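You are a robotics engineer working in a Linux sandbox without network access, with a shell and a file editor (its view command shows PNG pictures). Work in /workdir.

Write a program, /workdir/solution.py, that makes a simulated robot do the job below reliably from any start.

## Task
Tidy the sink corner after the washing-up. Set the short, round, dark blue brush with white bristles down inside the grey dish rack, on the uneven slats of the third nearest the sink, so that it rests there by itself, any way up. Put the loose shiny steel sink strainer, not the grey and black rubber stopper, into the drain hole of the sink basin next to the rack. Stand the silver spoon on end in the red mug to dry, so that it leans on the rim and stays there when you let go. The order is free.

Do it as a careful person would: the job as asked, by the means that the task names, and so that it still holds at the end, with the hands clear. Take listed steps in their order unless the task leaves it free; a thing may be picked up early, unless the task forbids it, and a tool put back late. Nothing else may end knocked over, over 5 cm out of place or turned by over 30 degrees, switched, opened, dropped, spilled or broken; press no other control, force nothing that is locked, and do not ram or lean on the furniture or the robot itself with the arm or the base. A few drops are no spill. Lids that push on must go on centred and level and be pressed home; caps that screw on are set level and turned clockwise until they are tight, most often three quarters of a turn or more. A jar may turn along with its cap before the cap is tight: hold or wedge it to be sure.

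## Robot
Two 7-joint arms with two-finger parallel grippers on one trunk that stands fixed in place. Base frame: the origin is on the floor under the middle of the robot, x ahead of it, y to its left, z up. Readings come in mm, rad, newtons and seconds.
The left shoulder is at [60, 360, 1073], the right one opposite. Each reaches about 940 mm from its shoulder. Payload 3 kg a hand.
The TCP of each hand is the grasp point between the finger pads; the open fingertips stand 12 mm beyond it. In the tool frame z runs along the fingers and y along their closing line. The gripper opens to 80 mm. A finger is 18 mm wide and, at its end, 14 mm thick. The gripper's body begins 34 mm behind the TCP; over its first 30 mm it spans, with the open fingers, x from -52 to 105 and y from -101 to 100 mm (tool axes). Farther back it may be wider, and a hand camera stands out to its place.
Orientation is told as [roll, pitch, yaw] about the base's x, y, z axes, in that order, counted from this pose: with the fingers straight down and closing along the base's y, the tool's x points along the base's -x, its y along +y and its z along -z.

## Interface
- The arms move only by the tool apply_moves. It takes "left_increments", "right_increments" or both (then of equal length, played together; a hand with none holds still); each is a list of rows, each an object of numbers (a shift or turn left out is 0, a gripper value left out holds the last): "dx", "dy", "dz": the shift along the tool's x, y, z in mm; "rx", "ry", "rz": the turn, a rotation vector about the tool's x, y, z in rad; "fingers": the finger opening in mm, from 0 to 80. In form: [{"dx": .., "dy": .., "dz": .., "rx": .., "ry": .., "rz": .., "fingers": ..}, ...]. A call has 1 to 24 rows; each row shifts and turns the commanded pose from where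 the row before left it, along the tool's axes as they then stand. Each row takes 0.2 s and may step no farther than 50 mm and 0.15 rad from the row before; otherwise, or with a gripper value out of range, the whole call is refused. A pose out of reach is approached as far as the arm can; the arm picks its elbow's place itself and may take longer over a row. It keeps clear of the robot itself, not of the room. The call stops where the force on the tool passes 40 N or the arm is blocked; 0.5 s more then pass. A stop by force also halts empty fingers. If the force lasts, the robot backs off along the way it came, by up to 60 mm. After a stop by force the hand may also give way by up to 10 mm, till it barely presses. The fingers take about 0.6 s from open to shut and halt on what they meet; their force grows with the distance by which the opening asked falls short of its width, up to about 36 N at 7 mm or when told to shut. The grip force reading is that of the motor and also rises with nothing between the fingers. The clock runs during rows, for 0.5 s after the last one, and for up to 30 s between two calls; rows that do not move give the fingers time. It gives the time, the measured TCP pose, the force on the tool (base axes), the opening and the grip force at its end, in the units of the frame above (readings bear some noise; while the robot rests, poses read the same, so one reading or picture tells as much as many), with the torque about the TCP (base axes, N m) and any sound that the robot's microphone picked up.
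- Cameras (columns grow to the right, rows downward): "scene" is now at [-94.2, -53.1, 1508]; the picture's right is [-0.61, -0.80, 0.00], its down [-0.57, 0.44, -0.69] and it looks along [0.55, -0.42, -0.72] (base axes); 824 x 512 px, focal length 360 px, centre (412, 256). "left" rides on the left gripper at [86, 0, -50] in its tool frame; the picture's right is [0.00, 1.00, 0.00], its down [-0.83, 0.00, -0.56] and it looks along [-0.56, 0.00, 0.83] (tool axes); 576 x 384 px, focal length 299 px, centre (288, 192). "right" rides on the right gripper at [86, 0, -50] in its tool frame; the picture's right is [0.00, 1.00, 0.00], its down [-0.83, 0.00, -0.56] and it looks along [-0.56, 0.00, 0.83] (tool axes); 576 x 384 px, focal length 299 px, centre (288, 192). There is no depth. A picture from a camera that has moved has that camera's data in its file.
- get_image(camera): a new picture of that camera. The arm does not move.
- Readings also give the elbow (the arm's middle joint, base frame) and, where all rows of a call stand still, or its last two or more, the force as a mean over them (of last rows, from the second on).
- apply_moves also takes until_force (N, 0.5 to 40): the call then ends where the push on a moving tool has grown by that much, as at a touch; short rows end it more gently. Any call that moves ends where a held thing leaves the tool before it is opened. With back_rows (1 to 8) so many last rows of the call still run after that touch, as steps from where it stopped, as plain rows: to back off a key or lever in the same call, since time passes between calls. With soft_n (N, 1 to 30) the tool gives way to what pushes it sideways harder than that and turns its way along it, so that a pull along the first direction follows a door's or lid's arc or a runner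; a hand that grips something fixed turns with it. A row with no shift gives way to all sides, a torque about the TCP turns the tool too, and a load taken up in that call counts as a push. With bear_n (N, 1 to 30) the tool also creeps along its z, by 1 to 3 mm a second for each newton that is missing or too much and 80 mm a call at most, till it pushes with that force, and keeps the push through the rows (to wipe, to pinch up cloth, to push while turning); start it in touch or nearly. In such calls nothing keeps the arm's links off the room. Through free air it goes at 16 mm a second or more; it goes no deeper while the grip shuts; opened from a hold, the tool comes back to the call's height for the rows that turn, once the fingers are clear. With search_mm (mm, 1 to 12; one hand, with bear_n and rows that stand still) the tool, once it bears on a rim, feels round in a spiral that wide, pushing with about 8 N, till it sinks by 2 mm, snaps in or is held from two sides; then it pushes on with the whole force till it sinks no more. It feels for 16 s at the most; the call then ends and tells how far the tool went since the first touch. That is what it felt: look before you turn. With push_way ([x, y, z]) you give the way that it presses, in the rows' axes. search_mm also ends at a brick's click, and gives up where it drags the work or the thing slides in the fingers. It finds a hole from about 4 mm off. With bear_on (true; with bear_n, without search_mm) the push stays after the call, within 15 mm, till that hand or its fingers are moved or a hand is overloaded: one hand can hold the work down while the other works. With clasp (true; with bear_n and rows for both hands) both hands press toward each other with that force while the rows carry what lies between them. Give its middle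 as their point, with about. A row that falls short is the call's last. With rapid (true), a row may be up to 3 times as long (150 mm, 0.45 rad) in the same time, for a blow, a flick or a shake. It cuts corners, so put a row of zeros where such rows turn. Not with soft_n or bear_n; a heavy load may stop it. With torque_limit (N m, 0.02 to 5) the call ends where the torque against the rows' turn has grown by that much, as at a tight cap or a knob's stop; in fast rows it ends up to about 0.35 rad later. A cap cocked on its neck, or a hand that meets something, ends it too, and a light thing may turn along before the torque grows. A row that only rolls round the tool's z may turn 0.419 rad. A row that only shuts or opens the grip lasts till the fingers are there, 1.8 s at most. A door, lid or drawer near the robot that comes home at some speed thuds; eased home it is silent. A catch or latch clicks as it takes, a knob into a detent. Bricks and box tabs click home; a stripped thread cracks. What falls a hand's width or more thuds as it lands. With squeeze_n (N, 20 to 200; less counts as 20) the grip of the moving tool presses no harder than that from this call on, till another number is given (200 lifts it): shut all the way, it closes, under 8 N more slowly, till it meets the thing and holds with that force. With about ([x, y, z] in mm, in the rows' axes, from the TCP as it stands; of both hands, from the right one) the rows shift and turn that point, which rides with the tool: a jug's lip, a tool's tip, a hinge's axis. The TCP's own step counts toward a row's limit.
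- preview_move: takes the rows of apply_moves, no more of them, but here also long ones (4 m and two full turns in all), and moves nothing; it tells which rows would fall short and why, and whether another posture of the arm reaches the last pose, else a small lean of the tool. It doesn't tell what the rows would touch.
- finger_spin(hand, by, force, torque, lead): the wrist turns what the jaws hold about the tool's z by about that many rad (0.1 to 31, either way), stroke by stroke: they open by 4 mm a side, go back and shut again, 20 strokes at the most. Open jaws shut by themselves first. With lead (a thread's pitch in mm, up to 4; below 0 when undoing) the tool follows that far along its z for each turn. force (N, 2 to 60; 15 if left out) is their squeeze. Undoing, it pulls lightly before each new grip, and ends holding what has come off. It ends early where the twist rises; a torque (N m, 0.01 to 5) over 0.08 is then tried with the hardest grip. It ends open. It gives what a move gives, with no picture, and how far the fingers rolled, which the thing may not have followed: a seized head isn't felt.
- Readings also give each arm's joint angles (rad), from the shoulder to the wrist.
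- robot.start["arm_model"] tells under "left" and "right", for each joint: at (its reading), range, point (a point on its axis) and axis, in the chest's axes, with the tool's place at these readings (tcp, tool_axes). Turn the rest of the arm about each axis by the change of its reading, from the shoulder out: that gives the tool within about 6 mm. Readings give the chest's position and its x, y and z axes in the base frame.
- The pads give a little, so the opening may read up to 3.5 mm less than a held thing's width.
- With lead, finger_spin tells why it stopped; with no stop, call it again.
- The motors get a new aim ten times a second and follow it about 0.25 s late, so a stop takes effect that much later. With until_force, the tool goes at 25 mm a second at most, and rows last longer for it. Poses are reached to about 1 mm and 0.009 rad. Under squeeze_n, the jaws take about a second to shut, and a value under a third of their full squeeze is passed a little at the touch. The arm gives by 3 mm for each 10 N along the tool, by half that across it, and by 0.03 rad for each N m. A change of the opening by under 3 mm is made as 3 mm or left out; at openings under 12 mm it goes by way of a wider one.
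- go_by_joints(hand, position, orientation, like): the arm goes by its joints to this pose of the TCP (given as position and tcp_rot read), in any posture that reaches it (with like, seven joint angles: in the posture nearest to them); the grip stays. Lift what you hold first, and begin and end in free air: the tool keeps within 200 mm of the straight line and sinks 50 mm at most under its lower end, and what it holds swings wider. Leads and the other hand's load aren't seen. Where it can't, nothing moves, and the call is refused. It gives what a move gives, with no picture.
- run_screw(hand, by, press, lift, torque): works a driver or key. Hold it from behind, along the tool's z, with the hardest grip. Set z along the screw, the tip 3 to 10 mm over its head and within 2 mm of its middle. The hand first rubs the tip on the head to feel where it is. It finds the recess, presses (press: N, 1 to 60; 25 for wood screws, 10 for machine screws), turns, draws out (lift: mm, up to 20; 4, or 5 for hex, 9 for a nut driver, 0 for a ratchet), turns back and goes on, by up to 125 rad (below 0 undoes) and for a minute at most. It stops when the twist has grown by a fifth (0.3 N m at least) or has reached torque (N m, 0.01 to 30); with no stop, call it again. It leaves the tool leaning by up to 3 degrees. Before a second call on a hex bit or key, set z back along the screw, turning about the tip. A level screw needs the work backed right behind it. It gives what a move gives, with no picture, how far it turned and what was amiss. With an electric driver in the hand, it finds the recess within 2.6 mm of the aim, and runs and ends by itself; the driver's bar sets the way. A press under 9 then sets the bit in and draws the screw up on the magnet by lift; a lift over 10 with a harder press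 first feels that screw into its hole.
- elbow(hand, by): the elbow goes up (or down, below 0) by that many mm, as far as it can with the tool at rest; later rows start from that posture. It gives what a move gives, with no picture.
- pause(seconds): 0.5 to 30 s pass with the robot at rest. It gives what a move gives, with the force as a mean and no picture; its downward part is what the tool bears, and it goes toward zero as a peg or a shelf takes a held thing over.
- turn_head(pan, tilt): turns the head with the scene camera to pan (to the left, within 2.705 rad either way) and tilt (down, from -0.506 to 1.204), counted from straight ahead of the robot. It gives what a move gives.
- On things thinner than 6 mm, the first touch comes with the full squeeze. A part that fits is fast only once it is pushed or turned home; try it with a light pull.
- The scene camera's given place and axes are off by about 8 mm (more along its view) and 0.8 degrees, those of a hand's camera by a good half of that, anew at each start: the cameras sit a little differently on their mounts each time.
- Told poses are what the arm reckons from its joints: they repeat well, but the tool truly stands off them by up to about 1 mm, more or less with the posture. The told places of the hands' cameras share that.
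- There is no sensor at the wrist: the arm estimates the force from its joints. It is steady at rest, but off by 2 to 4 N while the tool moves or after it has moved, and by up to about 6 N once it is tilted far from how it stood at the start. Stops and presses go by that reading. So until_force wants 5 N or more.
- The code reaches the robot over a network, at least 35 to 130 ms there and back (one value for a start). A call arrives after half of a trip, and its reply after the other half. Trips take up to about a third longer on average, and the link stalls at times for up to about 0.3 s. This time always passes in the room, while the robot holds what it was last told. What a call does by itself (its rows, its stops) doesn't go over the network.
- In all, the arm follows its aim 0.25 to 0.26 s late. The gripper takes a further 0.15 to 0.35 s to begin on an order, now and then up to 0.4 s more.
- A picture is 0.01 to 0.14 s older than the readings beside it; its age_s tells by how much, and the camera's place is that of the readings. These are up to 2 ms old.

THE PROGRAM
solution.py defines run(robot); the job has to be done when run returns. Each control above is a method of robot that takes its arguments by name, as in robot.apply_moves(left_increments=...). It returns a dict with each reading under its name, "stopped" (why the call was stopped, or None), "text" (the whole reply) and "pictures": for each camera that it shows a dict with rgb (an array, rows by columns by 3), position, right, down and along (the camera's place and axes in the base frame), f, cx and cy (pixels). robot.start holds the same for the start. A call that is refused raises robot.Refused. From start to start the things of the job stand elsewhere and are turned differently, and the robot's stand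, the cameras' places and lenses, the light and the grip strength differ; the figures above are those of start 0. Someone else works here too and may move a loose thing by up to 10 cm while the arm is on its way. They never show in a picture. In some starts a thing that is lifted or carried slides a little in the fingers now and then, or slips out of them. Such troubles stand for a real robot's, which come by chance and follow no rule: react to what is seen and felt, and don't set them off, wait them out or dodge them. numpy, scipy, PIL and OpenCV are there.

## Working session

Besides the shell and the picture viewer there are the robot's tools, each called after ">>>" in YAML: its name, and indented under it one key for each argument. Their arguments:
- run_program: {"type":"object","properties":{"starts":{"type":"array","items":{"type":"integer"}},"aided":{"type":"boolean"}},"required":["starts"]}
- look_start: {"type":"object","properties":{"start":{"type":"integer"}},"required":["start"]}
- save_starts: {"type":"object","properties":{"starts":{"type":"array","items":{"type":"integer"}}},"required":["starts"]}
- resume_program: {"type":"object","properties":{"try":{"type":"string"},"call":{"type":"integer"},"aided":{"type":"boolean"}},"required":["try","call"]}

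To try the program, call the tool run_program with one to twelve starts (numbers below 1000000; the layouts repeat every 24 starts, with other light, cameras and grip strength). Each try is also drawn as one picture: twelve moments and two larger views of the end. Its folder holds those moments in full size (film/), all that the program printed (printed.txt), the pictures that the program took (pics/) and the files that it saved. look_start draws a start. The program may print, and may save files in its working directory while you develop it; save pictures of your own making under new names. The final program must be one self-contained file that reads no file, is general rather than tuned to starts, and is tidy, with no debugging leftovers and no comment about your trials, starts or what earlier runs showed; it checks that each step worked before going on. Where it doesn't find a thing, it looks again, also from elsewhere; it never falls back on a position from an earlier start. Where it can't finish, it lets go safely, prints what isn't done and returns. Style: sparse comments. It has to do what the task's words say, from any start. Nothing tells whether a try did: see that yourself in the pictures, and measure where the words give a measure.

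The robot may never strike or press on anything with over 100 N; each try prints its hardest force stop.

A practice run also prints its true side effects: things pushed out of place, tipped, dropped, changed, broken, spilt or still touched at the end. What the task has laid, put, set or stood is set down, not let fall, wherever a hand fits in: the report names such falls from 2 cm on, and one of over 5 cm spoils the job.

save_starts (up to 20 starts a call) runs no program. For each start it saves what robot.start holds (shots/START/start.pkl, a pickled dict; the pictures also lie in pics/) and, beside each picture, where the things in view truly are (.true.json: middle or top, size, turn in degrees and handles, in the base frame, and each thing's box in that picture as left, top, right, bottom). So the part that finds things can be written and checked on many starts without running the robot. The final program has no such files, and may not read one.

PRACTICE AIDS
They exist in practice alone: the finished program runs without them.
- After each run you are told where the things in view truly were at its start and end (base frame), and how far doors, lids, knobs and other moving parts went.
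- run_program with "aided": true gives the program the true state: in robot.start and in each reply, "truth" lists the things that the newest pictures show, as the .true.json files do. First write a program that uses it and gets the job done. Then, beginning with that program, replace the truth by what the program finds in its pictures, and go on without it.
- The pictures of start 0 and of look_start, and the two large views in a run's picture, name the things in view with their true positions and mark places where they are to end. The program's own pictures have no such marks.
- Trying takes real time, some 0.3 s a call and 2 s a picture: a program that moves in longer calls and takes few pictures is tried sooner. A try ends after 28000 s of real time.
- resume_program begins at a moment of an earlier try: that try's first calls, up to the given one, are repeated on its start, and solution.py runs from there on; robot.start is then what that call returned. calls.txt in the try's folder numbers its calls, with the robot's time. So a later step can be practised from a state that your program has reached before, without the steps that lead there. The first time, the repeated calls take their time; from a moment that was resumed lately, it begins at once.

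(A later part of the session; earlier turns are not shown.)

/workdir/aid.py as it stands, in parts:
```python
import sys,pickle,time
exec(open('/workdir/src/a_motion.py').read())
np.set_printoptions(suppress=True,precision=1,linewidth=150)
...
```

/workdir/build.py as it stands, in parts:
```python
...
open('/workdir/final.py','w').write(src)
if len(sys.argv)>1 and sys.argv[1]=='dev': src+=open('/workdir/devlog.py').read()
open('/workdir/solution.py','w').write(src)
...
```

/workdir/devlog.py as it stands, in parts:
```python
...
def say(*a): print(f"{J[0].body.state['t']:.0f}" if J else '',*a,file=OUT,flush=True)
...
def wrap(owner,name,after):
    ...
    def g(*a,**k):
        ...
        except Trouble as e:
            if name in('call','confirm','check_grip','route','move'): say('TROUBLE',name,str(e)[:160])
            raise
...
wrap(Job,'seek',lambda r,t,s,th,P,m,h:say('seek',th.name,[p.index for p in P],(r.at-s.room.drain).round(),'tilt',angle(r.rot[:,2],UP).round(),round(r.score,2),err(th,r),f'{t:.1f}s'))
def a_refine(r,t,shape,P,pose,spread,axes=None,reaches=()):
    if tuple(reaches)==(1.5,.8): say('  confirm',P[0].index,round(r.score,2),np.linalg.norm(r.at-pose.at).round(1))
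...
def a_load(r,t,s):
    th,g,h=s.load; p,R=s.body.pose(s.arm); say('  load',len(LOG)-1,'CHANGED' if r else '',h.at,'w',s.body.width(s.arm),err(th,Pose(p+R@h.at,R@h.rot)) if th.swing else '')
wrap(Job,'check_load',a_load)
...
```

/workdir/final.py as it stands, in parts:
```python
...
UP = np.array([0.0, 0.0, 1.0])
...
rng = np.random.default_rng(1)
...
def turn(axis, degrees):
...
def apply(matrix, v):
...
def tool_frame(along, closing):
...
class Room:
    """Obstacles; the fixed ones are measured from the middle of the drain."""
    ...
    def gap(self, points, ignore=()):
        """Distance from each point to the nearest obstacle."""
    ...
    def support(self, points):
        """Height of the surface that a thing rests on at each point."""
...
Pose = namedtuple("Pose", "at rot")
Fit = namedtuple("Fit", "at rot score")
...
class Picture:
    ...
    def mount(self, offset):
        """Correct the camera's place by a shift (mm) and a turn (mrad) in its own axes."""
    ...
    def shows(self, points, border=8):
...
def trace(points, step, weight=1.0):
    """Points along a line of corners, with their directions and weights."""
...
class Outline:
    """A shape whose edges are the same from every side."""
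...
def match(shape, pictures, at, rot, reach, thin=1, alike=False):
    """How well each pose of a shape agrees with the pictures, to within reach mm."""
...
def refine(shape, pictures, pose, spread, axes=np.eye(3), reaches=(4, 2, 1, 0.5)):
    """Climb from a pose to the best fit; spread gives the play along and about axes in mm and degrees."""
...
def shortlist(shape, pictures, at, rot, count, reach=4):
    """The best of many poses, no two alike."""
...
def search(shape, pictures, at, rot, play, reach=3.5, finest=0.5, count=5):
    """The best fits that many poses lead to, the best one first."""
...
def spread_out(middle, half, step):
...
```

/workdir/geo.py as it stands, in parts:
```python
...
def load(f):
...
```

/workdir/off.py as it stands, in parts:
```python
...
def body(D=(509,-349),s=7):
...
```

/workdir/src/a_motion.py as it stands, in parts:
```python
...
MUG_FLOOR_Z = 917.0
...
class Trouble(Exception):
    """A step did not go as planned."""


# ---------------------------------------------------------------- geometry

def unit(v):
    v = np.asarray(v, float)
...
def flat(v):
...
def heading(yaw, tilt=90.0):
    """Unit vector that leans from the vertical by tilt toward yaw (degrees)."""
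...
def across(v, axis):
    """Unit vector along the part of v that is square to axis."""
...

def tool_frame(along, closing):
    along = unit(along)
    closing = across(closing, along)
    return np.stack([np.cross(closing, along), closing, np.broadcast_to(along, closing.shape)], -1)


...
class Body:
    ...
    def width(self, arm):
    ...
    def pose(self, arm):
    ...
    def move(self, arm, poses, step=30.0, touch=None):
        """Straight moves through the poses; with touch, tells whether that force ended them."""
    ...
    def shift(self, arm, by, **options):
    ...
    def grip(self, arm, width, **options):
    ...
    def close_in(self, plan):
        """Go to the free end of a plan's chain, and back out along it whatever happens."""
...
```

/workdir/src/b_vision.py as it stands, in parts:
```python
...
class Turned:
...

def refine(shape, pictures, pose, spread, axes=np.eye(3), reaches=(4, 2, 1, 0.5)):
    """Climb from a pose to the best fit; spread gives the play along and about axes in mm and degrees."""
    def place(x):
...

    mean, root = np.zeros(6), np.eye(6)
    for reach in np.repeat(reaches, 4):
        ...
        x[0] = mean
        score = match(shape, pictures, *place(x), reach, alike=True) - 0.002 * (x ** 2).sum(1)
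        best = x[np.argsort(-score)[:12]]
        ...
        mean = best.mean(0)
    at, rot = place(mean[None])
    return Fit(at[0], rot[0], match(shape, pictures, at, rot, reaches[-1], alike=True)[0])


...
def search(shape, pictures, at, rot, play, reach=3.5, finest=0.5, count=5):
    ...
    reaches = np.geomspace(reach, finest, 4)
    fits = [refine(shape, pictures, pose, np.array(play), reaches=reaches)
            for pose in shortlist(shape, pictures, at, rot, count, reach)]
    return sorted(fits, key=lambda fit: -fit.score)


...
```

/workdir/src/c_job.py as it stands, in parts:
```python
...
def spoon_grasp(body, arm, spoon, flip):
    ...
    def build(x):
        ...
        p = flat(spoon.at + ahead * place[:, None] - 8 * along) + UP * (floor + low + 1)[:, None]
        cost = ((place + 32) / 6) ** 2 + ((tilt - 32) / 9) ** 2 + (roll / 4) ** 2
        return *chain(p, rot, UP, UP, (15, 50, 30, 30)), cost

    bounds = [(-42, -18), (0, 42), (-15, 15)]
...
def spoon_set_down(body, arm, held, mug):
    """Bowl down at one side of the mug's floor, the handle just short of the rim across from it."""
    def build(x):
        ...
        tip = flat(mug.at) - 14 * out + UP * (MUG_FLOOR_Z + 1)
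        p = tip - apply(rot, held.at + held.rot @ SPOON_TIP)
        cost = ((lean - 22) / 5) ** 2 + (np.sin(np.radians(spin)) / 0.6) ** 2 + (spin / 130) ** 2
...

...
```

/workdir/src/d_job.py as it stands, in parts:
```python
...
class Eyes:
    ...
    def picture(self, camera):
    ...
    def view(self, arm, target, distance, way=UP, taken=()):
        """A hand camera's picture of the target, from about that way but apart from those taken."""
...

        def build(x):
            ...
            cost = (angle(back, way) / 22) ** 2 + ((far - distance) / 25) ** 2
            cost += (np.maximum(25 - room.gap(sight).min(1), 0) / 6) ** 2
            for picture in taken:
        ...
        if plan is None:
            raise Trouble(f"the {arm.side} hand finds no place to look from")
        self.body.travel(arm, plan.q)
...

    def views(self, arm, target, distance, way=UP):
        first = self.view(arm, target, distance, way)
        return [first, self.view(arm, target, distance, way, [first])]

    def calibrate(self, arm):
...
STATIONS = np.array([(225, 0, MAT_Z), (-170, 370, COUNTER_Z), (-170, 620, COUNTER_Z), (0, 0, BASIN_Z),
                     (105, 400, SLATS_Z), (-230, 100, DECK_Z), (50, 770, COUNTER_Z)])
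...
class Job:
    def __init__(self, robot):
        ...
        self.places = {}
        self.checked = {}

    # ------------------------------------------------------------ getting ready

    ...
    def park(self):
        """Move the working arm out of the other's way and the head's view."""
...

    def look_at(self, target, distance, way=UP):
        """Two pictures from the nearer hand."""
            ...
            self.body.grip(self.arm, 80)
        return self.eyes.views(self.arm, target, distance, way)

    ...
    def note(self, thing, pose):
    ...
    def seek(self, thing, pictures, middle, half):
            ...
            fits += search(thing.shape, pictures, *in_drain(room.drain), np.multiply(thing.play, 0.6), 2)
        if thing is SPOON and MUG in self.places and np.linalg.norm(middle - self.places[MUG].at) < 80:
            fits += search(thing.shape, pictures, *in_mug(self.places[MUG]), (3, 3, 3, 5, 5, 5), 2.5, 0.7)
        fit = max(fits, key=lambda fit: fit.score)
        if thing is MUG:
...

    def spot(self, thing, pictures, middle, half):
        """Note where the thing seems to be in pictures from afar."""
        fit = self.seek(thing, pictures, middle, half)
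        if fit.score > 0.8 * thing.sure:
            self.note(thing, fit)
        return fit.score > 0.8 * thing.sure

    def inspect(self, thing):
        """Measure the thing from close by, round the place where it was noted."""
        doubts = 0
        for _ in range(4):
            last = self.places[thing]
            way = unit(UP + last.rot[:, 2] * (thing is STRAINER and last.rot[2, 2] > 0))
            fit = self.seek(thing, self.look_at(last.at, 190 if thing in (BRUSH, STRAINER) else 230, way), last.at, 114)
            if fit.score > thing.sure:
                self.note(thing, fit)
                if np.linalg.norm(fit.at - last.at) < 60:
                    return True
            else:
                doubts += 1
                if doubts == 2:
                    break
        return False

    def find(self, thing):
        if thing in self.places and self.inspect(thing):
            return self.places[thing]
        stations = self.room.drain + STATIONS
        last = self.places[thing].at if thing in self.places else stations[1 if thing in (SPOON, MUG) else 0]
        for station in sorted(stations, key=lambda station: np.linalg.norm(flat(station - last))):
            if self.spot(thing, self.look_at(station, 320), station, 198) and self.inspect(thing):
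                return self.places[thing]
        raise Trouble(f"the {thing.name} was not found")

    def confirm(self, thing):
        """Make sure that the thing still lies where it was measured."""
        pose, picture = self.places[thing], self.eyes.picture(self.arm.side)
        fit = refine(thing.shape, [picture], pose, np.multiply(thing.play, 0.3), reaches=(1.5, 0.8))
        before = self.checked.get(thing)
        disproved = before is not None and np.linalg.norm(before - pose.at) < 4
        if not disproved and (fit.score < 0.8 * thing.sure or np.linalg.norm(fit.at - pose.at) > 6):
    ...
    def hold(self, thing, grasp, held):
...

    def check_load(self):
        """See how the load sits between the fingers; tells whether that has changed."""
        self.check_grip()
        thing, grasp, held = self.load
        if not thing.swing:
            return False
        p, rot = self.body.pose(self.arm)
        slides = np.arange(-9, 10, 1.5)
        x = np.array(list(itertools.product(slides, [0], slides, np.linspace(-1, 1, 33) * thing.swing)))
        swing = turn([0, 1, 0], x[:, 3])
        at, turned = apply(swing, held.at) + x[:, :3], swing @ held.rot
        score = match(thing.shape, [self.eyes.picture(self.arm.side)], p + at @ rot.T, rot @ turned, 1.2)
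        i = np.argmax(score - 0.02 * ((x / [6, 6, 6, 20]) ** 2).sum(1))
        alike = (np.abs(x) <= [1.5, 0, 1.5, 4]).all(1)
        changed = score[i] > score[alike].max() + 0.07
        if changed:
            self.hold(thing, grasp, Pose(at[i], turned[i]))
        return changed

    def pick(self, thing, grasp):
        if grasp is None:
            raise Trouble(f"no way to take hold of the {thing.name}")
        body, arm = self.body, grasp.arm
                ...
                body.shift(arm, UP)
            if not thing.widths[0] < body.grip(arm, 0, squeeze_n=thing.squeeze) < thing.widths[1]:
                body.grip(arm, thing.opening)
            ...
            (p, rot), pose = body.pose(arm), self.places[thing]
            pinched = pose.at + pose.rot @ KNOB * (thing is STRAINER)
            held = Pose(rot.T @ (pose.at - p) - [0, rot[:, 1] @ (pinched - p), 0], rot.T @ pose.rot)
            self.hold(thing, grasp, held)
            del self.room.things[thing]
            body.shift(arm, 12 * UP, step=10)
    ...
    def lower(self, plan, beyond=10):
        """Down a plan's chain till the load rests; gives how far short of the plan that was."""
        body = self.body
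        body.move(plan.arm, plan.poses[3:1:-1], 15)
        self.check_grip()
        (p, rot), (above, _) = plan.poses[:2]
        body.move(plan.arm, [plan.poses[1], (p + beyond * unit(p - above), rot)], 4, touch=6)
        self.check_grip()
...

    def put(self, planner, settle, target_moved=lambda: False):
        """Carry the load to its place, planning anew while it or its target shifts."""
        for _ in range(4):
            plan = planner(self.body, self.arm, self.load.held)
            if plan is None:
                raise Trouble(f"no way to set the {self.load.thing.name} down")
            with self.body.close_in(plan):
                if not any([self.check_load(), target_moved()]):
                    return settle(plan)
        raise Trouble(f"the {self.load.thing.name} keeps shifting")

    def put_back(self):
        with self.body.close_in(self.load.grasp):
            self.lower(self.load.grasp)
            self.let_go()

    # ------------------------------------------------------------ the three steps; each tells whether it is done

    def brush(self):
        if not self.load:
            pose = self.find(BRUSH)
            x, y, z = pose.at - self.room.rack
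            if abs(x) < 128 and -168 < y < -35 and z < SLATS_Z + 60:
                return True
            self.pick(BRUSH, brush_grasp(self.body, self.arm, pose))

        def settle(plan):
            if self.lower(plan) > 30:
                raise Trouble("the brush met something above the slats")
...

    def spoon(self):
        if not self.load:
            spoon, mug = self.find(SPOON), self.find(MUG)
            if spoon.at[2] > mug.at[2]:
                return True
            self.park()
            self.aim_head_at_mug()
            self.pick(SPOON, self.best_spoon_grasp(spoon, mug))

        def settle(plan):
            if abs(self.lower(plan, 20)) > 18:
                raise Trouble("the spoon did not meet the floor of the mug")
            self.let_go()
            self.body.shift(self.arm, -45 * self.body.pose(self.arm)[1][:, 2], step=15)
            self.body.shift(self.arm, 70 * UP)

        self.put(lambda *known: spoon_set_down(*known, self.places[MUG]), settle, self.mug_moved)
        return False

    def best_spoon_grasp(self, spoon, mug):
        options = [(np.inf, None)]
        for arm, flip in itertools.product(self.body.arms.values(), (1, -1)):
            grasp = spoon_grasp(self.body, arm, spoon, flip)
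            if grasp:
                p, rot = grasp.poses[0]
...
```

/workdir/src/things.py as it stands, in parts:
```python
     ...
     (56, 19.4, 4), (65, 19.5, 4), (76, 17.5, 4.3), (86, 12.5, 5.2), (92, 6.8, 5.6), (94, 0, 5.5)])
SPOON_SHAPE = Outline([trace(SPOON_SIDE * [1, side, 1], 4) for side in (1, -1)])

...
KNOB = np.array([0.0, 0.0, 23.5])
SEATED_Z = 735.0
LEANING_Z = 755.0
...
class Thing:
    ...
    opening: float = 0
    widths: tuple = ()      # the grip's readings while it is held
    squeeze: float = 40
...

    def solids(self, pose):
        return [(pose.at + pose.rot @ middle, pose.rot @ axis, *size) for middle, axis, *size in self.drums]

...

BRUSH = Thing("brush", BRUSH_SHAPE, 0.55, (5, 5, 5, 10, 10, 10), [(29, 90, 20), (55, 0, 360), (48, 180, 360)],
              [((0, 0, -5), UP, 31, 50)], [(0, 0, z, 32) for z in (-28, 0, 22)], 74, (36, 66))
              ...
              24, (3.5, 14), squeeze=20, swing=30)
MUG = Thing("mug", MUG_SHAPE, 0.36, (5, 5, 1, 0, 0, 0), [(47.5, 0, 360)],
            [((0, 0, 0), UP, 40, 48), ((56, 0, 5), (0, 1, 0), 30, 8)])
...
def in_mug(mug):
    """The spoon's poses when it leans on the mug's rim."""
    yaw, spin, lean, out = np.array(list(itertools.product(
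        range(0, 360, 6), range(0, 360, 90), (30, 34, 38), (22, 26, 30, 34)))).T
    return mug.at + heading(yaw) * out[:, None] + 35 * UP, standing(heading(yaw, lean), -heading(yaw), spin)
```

View /tmp/a.png

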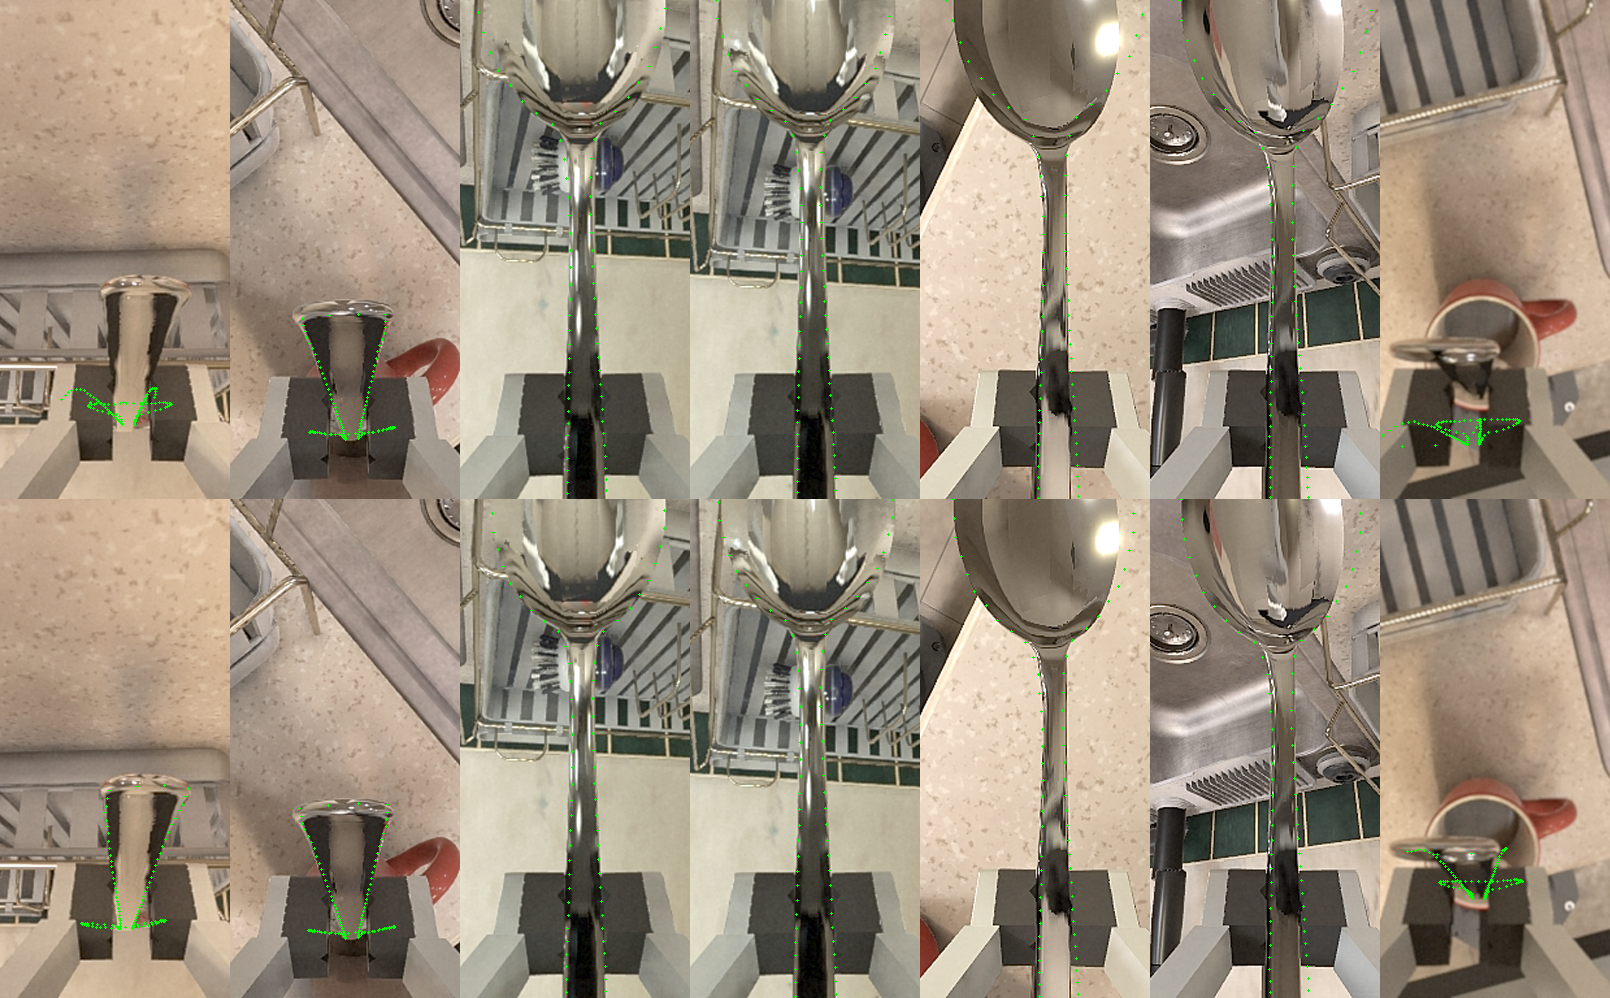

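```bash
cd /workdir && cat > t22.py <<'E'
__name__='x'
exec(open('/workdir/t21.py').read())
def est(shape,P,p,R,h,pen,loose,n,cnt=6):
    x=rng.normal(size=(n,6))*[4,1,3,*loose]
    sw=Rotation.from_rotvec(x[:,3:]@h.rot.T,degrees=True).as_matrix()
    at,rot=p+(apply(sw,h.at)+x[:,:3]@h.rot.T)@R.T,R@sw@h.rot
    c=[Pose(p+R@h.at,R@h.rot)]+shortlist(shape,[P],at,rot,cnt,.8)
    fs=[refine(shape,[P],q,np.array([1,.7,1,*np.maximum(np.array(loose)/4,1)]),R@h.rot,(1,.6,.4)) for q in c]
    F=[Fit(R.T@(f.at-p),R.T@f.rot,f.score) for f in fs]
    return max(F,key=lambda f:f.score-pen*np.linalg.norm(tip(f)-tip(h))/20)
def sh(w): return Outline([trace(SPOON_SIDE[a:b]*[1,s,1],2.5,k) for s in(1,-1) for a,b,k in((0,9,1),(8,None,w))])
B=[c for c in cases if c[-1].at[0]>0]
for w,pen,loose,n in ((1,.03,(12,8,1.5),12000),(2.5,.03,(12,8,1.5),12000),(2.5,.06,(12,8,1.5),12000),(5,.04,(12,8,1.5),12000),(2.5,.04,(14,8,2.5),30000)):
    t=time.time(); o=[]
    for nme,P,p,R,T,h in B:
        f=est(sh(w),P,p,R,h,pen,loose,n); o.append(int(np.linalg.norm(tip(f)-tip(T))))
    # prior wrong by 12 degrees
    o2=[]
    for nme,P,p,R,T,h in B:
        S=turn([0,1,0],12.); f=est(sh(w),P,p,R,Pose(S@h.at,S@h.rot),pen,loose,n); o2.append(int(np.linalg.norm(tip(f)-tip(T))))
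    print(w,pen,o,'\n      ',o2,round((time.time()-t)/len(B)/2,2))
print([int(np.linalg.norm(tip(h)-tip(T))) for _,_,_,_,T,h in B])
E
python t22.py
```

```text
1 0.03 [5, 3, 3, 3, 3, 3, 5, 4, 5, 4, 2, 1, 5, 0, 1, 3, 4, 2, 5, 6, 19, 5, 3, 7, 14, 12, 1, 6, 8, 1] 
       [5, 5, 3, 3, 3, 4, 10, 24, 22, 40, 2, 2, 4, 0, 2, 3, 19, 9, 6, 6, 10, 44, 44, 5, 43, 48, 16, 34, 1, 2] 0.13
2.5 0.03 [5, 3, 4, 3, 3, 4, 4, 4, 5, 7, 3, 2, 6, 0, 2, 6, 5, 1, 3, 6, 4, 5, 3, 2, 15, 12, 1, 5, 3, 1] 
       [5, 4, 5, 3, 3, 4, 15, 16, 16, 5, 2, 2, 3, 0, 2, 3, 17, 7, 6, 4, 38, 5, 3, 7, 42, 62, 5, 49, 2, 35] 0.08
2.5 0.06 [5, 3, 3, 4, 3, 3, 6, 6, 4, 7, 3, 3, 5, 0, 1, 3, 3, 2, 2, 6, 3, 5, 3, 1, 11, 12, 1, 5, 4, 3] 
       [5, 3, 4, 4, 3, 4, 8, 16, 15, 3, 2, 1, 4, 0, 1, 3, 19, 6, 4, 7, 34, 5, 3, 5, 42, 39, 17, 31, 2, 34] 0.08
5 0.04 [5, 3, 3, 3, 3, 3, 2, 6, 3, 6, 4, 2, 6, 2, 1, 6, 3, 3, 4, 6, 2, 5, 3, 1, 15, 6, 1, 7, 2, 2] 
       [5, 3, 3, 3, 3, 4, 8, 6, 14, 4, 3, 1, 4, 0, 1, 3, 15, 3, 3, 7, 5, 5, 3, 2, 40, 40, 5, 6, 2, 39] 0.08
2.5 0.04 [5, 4, 3, 3, 3, 2, 6, 4, 6, 4, 4, 1, 6, 0, 2, 6, 3, 2, 3, 6, 2, 5, 3, 1, 15, 10, 1, 5, 2, 1] 
       [5, 3, 4, 3, 3, 3, 16, 16, 17, 4, 2, 4, 3, 0, 1, 3, 27, 7, 5, 7, 41, 5, 3, 1, 52, 56, 5, 33, 1, 1] 0.12
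[3, 3, 3, 5, 5, 2, 4, 5, 4, 4, 2, 0, 6, 14, 5, 6, 6, 0, 4, 6, 3, 4, 1, 3, 14, 19, 1, 5, 8, 9]
```

```bash
cd /workdir && cat > t23.py <<'E'
exec(open('/workdir/v2.py').read())
import re
def sh(a,b): return Outline([trace(SPOON_SIDE[i:j]*[1,s,1],4,k) for s in(1,-1) for i,j,k in((0,9,a),(8,None,b)) if k])
H,Bo=sh(1,0),sh(0,1)
sets=[]
for run in runs('01[78]'):
    L=log(run)
    for l in open(f'/workdir/runs/{run}/dev.txt'):
        m=re.search(r'seek spoon \[(\d+), (\d+)\]',l)
        if m: ii=[int(x) for x in m.groups()]; sets.append((run,L,ii))
for w in (1,2.5):
    S=sh(1,w); tr=[]; fa=[]
    for run,L,ii in sets[::1]:
        e=L['log'][ii[-1]]; C=np.array(e['known']['spoon']['centre']); P=[pic(L,i) for i in ii]; room=Room(L['D'])
        g=spread_out(L['D']+[20,320,0],(300,545),6); g[:,2]=room.support(g); g=g[(sum(p.shows(g,15)&(np.linalg.norm(g-p.eye,axis=1)<450) for p in P)>=2)&(room.gap(g+25*UP)>3)]
        if not len(g) or (run=='018_start52' and ii[0]>100): continue
        for f in search(S,P,*SPOON.resting(g[::1]),SPOON.play,count=4):
            r=(round(f.score*100),round(match(H,P,f.at[None],f.rot[None],.5)[0]*100),round(match(Bo,P,f.at[None],f.rot[None],.5)[0]*100))
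            d=np.linalg.norm(f.at-C)
            if d<8 and not any(t[0]==(run,ii) for t in tr): tr.append(((run,ii),r))
            elif d>60: fa.append(r)
    print(w,'true',[r for _,r in tr]); print('  false',sorted(fa)[::-1][:8],sorted(fa,key=lambda r:-min(r[1:]))[:5])
E
time python t23.py
```

```text
1 true [(33, 32, 33), (38, 40, 34), (31, 33, 28), (41, 41, 41), (56, 62, 45), (44, 47, 40), (28, 31, 25), (26, 27, 24), (46, 48, 44)]
  false [(32, 35, 5), (28, 32, 2), (26, 39, 6), (26, 32, 8), (26, 29, 3), (25, 31, 8), (25, 30, 6), (25, 28, 14)] [(21, 21, 21), (21, 24, 17), (22, 25, 17), (20, 24, 16), (17, 16, 16)]
2.5 true [(33, 31, 33), (36, 40, 35), (41, 36, 44), (42, 41, 42), (52, 62, 45), (43, 47, 40), (31, 23, 35), (25, 26, 25), (46, 46, 45)]
  false [(24, 29, 14), (23, 1, 25), (22, 27, 12), (21, 27, 16), (20, 28, 15), (20, 23, 13), (20, 21, 19), (20, 18, 21)] [(20, 21, 19), (19, 22, 18), (20, 18, 21), (17, 18, 16), (18, 16, 17)]
real	0m55.904s
user	1m41.953s
sys	0m2.505s
```

```bash
cd /workdir && cat > t24.py <<'E'
exec(open('/workdir/v2.py').read())
cases=[]
def tr(e):
    t=e['known']['basket strainer']; C=np.array(t['centre']); p,R=toolpose(e); return Pose(R.T@(C-p),tool_frame(R.T@(np.array(t['handles'][0])-C),np.array([0,1.,0])))
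for run in runs('01[4-8]'):
    L=log(run)
    if run<'017':
        f=f'/workdir/runs/{run}/mount.pkl'
        if not os.path.exists(f): continue
        m=pickle.load(open(f,'rb'))
        for e in L['log']: e['mount']=m[e['cam']] if m[e['cam']] is not None else np.zeros(6)
    for i,e in enumerate(L['log']):
        if e['tag']=='grip basket strainer': h=tr(e)
        if run>='017' and e['load'] and e['load'][0]=='strainer' and 'pick' in e['tag']: h=Pose(e['load'][1][0],tool_frame(e['load'][1][1][:,2],np.array([0,1.,0])))
        if (e['load'] and e['load'][0]=='strainer') if run>='017' else e['tag'] in [w+' basket strainer' for w in('lifted','over','low')]:
            cases.append((f"{run[9:]}/{i}{e['tag'][:3]}",pic(L,i),*toolpose(e),tr(e),h))
def est(th,P,p,R,h,pen,loose,n,cnt=6):
    x=rng.normal(size=(n,6))*loose
    sw=Rotation.from_rotvec(x[:,3:]@h.rot.T,degrees=True).as_matrix()
    at,rot=p+(apply(sw,h.at)+x[:,:3]@h.rot.T)@R.T,R@sw@h.rot
    c=[Pose(p+R@h.at,R@h.rot)]+shortlist(th.shape,[P],at,rot,cnt,.8)
    fs=[refine(th.shape,[P],q,np.maximum(loose/6,.6),q.rot,(1,.6,.4)) for q in c]
    F=[Fit(R.T@(f.at-p),R.T@f.rot,f.score) for f in fs]
    return max(F,key=lambda f:f.score-pen*np.linalg.norm(pin(f)-pin(h))/20)
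pin=lambda h:h.at-28*h.rot[:,2]
print([int(np.linalg.norm(pin(h)-pin(T))) for _,_,_,_,T,h in cases]); print(''.join('S' if abs(c[-1].rot[2,2])>.9 else 'L' for c in cases))
for pen in (.04,.1):
    t=time.time(); o=[]
    for nme,P,p,R,T,h in cases:
        f=est(STRAINER,P,p,R,h,pen,np.array([4,1,4,1.5,16,0]),12000); o.append(int(np.linalg.norm(pin(f)-pin(T))))
    print(pen,o,round((time.time()-t)/len(cases),2),[c[0] for c,e in zip(cases,o) if e>6])
E
time python t24.py
```

```text
[1, 0, 2, 0, 2, 3, 1, 1, 2, 1, 1, 1, 0, 1, 0, 0, 2, 0, 1, 1, 1, 2, 1, 1, 0, 1, 0, 0, 1, 2, 1, 1, 2, 1, 3, 2, 0, 2, 0, 2, 1, 1, 1, 0, 1, 1, 1, 1, 0, 2, 1, 0, 27, 29, 1, 2, 1, 1, 1, 1, 2, 2, 1, 0, 1, 1, 0, 2, 8, 8, 1, 1, 1, 9, 10, 1, 1]
LLLSSSSSSLLLSSSLLLSSSLLLSSSLLLSSSLLLSSSLLLSSSLLLSSSLLLSSLLSSLLSSLLSSLLSSLLLSS
0.04 [3, 2, 5, 2, 2, 2, 0, 1, 1, 2, 2, 1, 1, 0, 0, 1, 1, 1, 1, 1, 2, 2, 2, 2, 0, 1, 1, 2, 1, 2, 0, 1, 1, 1, 3, 2, 2, 4, 2, 2, 3, 1, 1, 2, 2, 1, 2, 1, 1, 3, 1, 3, 1, 1, 2, 2, 2, 2, 0, 2, 1, 1, 0, 1, 2, 1, 2, 2, 0, 2, 1, 1, 1, 1, 2, 1, 2] 0.21 []
0.1 [3, 3, 2, 2, 2, 2, 0, 1, 1, 2, 2, 1, 1, 0, 0, 0, 2, 1, 1, 1, 2, 2, 1, 2, 0, 1, 1, 2, 1, 2, 0, 1, 1, 1, 3, 2, 3, 4, 2, 2, 3, 1, 1, 2, 2, 1, 2, 1, 1, 3, 1, 3, 1, 1, 2, 2, 2, 0, 0, 2, 1, 1, 0, 1, 2, 1, 2, 2, 0, 2, 1, 1, 1, 1, 2, 1, 0] 0.1 []
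real	0m25.643s
user	0m25.579s
sys	0m2.706s
```

```bash
cd /workdir && python - <<'E'
def sub(path,*pairs):
    s=open(path).read()
    for a,b in pairs:
        if isinstance(a,tuple):
            i=s.index(a[0]); j=s.index(a[1],i); s=s[:i]+b+s[j:]
        else:
            assert a in s,(path,a); s=s.replace(a,b)
    open(path,'w').write(s)
open('ed.py','w').write('''def sub(path,*pairs):
    path='/workdir/'+path; s=open(path).read()
    for a,b in pairs:
        if isinstance(a,tuple):
            i=s.index(a[0]); j=s.index(a[1],i) if a[1] else len(s); s=s[:i]+b+s[j:]
        else:
            assert a in s,(path,a); s=s.replace(a,b)
    open(path,'w').write(s)
''')
sub('src/b_vision.py',
(('def refine(','    mean, root'),'''def displaced(pose, x):
    """Poses shifted along and turned about a pose's own axes, in mm and degrees."""
    return pose.at + x[:, :3] @ pose.rot.T, pose.rot @ Rotation.from_rotvec(x[:, 3:], degrees=True).as_matrix()


def refine(shape, pictures, pose, play, reaches):
    """Climb from a pose to the best fit within about that play."""
'''),
("*place(x), reach","*displaced(pose, x * play), reach"),("place(mean[None])","displaced(pose, mean[None] * play)"),
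("refine(shape, pictures, pose, np.array(play), reaches=reaches)\n            for pose","refine(shape, pictures, pose, play, reaches) for pose"),
)
sub('src/things.py',
(('SPOON_SHAPE = ','SEATED_Z'),'''SPOON_SHAPE, DEEP_SPOON_SHAPE = (
    Outline([trace(part * [1, side, 1], 4, weight)
             for side in (1, -1) for part, weight in ((SPOON_SIDE[:9], 1), (SPOON_SIDE[8:], bowl))])
    for bowl in (3.5, 0.7))

KNOB = np.array([0.0, 0.0, 23.5])
'''),
(('    widths: tuple','\n    def solids'),'''    widths: tuple = ()      # the grip's readings: gone below the first, well held between the other two
    squeeze: float = 40
    loose: tuple = ()       # how far it tends to slide and pivot between the fingers
    tip: tuple = ()         # the point that has to hit its mark
    slack: float = 0        # by how much that point may be off
'''),
(('BRUSH = Thing','MUG = Thing'),'''BRUSH = Thing("brush", BRUSH_SHAPE, 0.55, (5, 5, 5, 10, 10, 0), [(29, 90, 20), (55, 0, 360), (48, 180, 360)],
              [((0, 0, -5), UP, 31, 50)], [(0, 0, z, 32) for z in (-28, 0, 22)], 74, (20, 20, 68))
STRAINER = Thing("strainer", STRAINER_SHAPE, 0.28, (5, 5, 5, 10, 10, 0), [(22, 44, 24), (27, 162, 24)],
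                 [((0, 0, 8), UP, 40, 15), ((0, 0, 0), UP, 8, 28)], [(0, 0, 8, 41), (0, 0, -22, 8)],
                 24, (1, 9, 19), loose=(4, 1, 4, 1.5, 16, 0), tip=(0, 0, -28), slack=5)
SPOON = Thing("spoon", SPOON_SHAPE, 0.27, (5, 5, 0.7, 5, 1.5, 4), [(9, 0, 6), (8, 184, 6)],
              [((0, 0, 0), (1, 0, 0), 10, 95), ((64, 0, 0), UP, 30, 8)],
              [(x, 0, 0, r) for x, r in ((-88, 10), (-60, 8), (0, 10), (30, 12), (55, 21), (75, 21))],
              24, (0.8, 4.5, 14), 20, loose=(4, 1, 3, 12, 8, 1.5), tip=(94.5, 0, 3), slack=9)
'''),
(('    yaw, spin, lean, out',None or 'standing(heading(yaw, lean), -heading(yaw), spin)'),'''    yaw, spin, lean, out = np.array(list(itertools.product(
        range(0, 360, 6), range(0, 360, 90), (14, 19, 24, 29, 34, 38), (30, 34, 38, 42)))).T
    up = heading(yaw, lean)
    rim = mug.at + 47.5 * UP + heading(yaw) * out[:, None]
    return rim + up * (93 - 88 / up[:, 2:]), '''),
("standing(heading(yaw, lean), -heading(yaw), spin)","standing(up, -heading(yaw), spin)"),
)
sub('src/c_job.py',("held.rot @ SPOON_TIP","held.rot @ SPOON.tip"),
("+ ((tilt - 32) / 9) ** 2 + (roll / 4) ** 2\n","+ ((tilt - 32) / 9) ** 2 + (roll / 4) ** 2\n        cost += 8 * (rot[:, :, 0] @ ahead < 0)  # the camera should see the bowl\n"))
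sub('src/d_job.py',
("room.gap(sight).min(1)","room.gap(sight, ignore=[SPOON, STRAINER]).min(1)"),
('''    def views(self, arm, target, distance, way=UP):
        first = self.view(arm, target, distance, way)
        return [first, self.view(arm, target, distance, way, [first])]
''','''    def views(self, arm, target, distance, way=UP, taken=()):
        first = self.view(arm, target, distance, way, taken)
        return [first, self.view(arm, target, distance, way, [first])]
'''),
("def look_at(self, target, distance, way=UP):","def look_at(self, target, distance, way=UP, taken=()):"),
("self.eyes.views(self.arm, target, distance, way)","self.eyes.views(self.arm, target, distance, way, taken)"),
('''        if thing is SPOON and MUG in self.places and np.linalg.norm(middle - self.places[MUG].at) < 80:
            fits += search(thing.shape, pictures, *in_mug(self.places[MUG]), (3, 3, 3, 5, 5, 5), 2.5, 0.7)
''','''        if thing is SPOON and self.spoon_tried:
            mug = self.seek(MUG, pictures, self.places[MUG].at, 114)
            if mug.score > MUG.sure:
                fits += search(DEEP_SPOON_SHAPE, pictures, *in_mug(mug), (3, 3, 3, 20, 5, 5), 2.5, 0.7, 8)
'''),
("        self.checked = {}\n","        self.checked = {}\n        self.spoon_tried = False\n"),
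(('    def spot(','    def confirm('),'''    def spot(self, thing, pictures, middle, half):
        """Note where the thing seems to be in pictures from afar."""
        fit = self.seek(thing, pictures, middle, half)
        if fit.score > 0.8 * thing.sure:
            self.note(thing, fit)

    def inspect(self, thing, guess):
        """Measure the thing from close by; tells whether it is round about the guess."""
        doubted = []
        for _ in range(4):
            way = unit(UP + guess.rot[:, 2] * (thing is STRAINER and guess.rot[2, 2] > 0))
            pictures = self.look_at(guess.at, 190 if thing in (BRUSH, STRAINER) else 230, way, doubted)
            fit = self.seek(thing, pictures, guess.at, 114)
            if fit.score > thing.sure and np.linalg.norm(fit.at - guess.at) < 60:
                self.note(thing, fit)
                return True
            if fit.score > thing.sure:
                guess = fit
            elif doubted:
                break
            else:
                doubted = pictures
        return False

    def find(self, thing):
        """Look where the thing was last, then all over the corner."""
        last = self.places.get(thing)
        with contextlib.suppress(OutOfSight):
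            if last and self.inspect(thing, last):
                return self.places[thing]
        stations = self.room.drain + STATIONS
        start = last.at if last else stations[1 if thing in (SPOON, MUG) else 0]
        for station in sorted(stations, key=lambda station: np.linalg.norm(flat(station - start))):
            with contextlib.suppress(OutOfSight):
                guess = self.seek(thing, self.look_at(station, 320), station, 198)
                if guess.score > 0.75 * thing.sure and self.inspect(thing, guess):
                    return self.places[thing]
        raise Trouble(f"the {thing.name} was not found")

'''),
('raise Trouble(f"the {arm.side} hand finds no place','raise OutOfSight(f"the {arm.side} hand finds no place'),
("np.multiply(thing.play, 0.3), reaches=(1.5, 0.8))","np.multiply(thing.play, 0.3), (1.5, 0.8))"),
(('    def check_load(','    def pick('),'''    def check_load(self):
        """See how the load sits between the fingers; tells whether that has changed."""
        self.check_grip()
        thing, grasp, held = self.load
        if not thing.loose:
            return False
        (p, rot), pictures = self.body.pose(self.arm), [self.eyes.picture(self.arm.side)]
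        known = Pose(p + rot @ held.at, rot @ held.rot)
        pinch, turned = displaced(Pose(p, known.rot), rng.normal(size=(12000, 6)) * thing.loose)
        guesses = [known] + shortlist(thing.shape, pictures, pinch + turned @ (held.at @ held.rot), turned, 6, 0.8)
        play = np.maximum(np.divide(thing.loose, 5), 0.7)

        def strayed(fit):
            return np.linalg.norm(fit.at - known.at + (fit.rot - known.rot) @ thing.tip)

        fit = max((refine(thing.shape, pictures, guess, play, (1, 0.6, 0.4)) for guess in guesses),
                  key=lambda fit: fit.score - strayed(fit) / 400)
        if strayed(fit) > thing.slack:
            self.hold(thing, grasp, Pose(rot.T @ (fit.at - p), rot.T @ fit.rot))
        return strayed(fit) > thing.slack

'''),
("thing.widths[0] < body.grip(arm, 0, squeeze_n=thing.squeeze) < thing.widths[1]","thing.widths[1] < body.grip(arm, 0, squeeze_n=thing.squeeze) < thing.widths[2]"),
(('            pinched = pose.at','            del self.room'),'''            closing = np.array([0, 1, 0]) * np.copysign(1, rot[:, 1] @ pose.rot[:, 1])
            self.hold(thing, grasp, Pose((pose.at - p) @ rot * [1, 0, 1], square(rot.T @ pose.rot[:, 2], closing)))
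'''),
('''        body = self.body
        body.move(plan.arm, plan.poses[3:1:-1], 15)
        self.check_grip()
        (p, rot), (above, _) = plan.poses[:2]
''','''        body = self.body
        (p, rot), (above, _) = plan.poses[:2]
'''),
(('    def put(','    # ------------------------------------------------------------ the three'),'''    def put(self, planner, settle, target_moved=lambda: False):
        """Carry the load to its place, planning anew while it or its target shifts."""
        thing = self.load.thing
        for replans in range(3, -1, -1):
            if self.body.width(self.arm) < thing.widths[1]:
                self.put_back()
                raise Trouble(f"the {thing.name} has twisted between the fingers")
            plan = planner(self.body, self.arm, self.load.held)
            if plan is None:
                self.put_back()
                raise Trouble(f"no way to set the {thing.name} down")
            with self.body.close_in(plan):
                if any([self.check_load() and replans, target_moved()]):
                    continue
                self.body.move(self.arm, plan.poses[3:1:-1], 15)
                if any([self.check_load() and replans, target_moved()]):
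                    continue
                return settle(plan)
        raise Trouble(f"the place for the {thing.name} keeps shifting")

    def put_back(self):
        grasp = self.load.grasp
        with self.body.close_in(grasp):
            self.body.move(self.arm, grasp.poses[3:1:-1], 15)
            self.lower(grasp)
            self.let_go()

'''),
(('    def spoon(self)','    def best_spoon'),'''    def spoon(self):
        if not self.load:
            if self.spoon_tried:
                self.room.things[SPOON] = [(self.places[MUG].at + 80 * UP, UP, 95, 48)]
            spoon = self.find(SPOON)
            if spoon.at[2] > MUG_FLOOR_Z + 60:
                return True
            mug = self.find(MUG)
            self.park()
            self.aim_head_at_mug()
            self.pick(SPOON, self.best_spoon_grasp(spoon, mug))

        def settle(plan):
            self.spoon_tried = True
            if self.lower(plan, 3) > 20:
                raise Trouble("the spoon met something above the floor of the mug")
            self.let_go()
            self.body.shift(self.arm, -45 * self.body.pose(self.arm)[1][:, 2], step=15)
            self.body.shift(self.arm, 70 * UP)

        self.put(lambda *known: spoon_set_down(*known, self.places[MUG]), settle, self.mug_moved)
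        return False

'''),
)
sub('src/a_motion.py',
('''    """A step did not go as planned."""
''','''    """A step did not go as planned."""


class OutOfSight(Trouble):
    """No hand can bring its camera to look at a place."""
'''),
('''def tool_frame(along, closing):
    along = unit(along)
    closing = across(closing, along)
    return np.stack([np.cross(closing, along), closing, np.broadcast_to(along, closing.shape)], -1)
''','''def square(z, y):
    """Axes with that y, and with z as nearly as it allows."""
    z = across(z, y)
    return np.stack([np.cross(y, z), y, z], -1)
'''))
s=open('src/c_job.py').read().replace('tool_frame(','square('); open('src/c_job.py','w').write(s)
sub('devlog.py',("def a_refine(r,t,shape,P,pose,spread,axes=None,reaches=()):","def a_refine(r,t,shape,P,pose,spread,reaches):"),("if th.swing else","if th.loose else"),
("say('TROUBLE',name,str(e)[:160])","say('TROUBLE',name,str(e)[:160],'w',J[0].arm and J[0].body.width(J[0].arm))"))
E
grep -n "square(" src/*.py; python build.py dev
```

```text
src/a_motion.py:77:def square(z, y):
src/c_job.py:25:        rot = turn(back, skew) @ square(along, closing * np.sign(flip)[:, None])
src/c_job.py:67:        return *chain(p, square(-back, closing), first, unit(first + x[:, 3:]), (10, 32, 28, 28)), cost
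src/c_job.py:99:        rot = square(along, side * flip)
src/d_job.py:311:            self.hold(thing, grasp, Pose((pose.at - p) @ rot * [1, 0, 1], square(rot.T @ pose.rot[:, 2], closing)))
[] 1577
```

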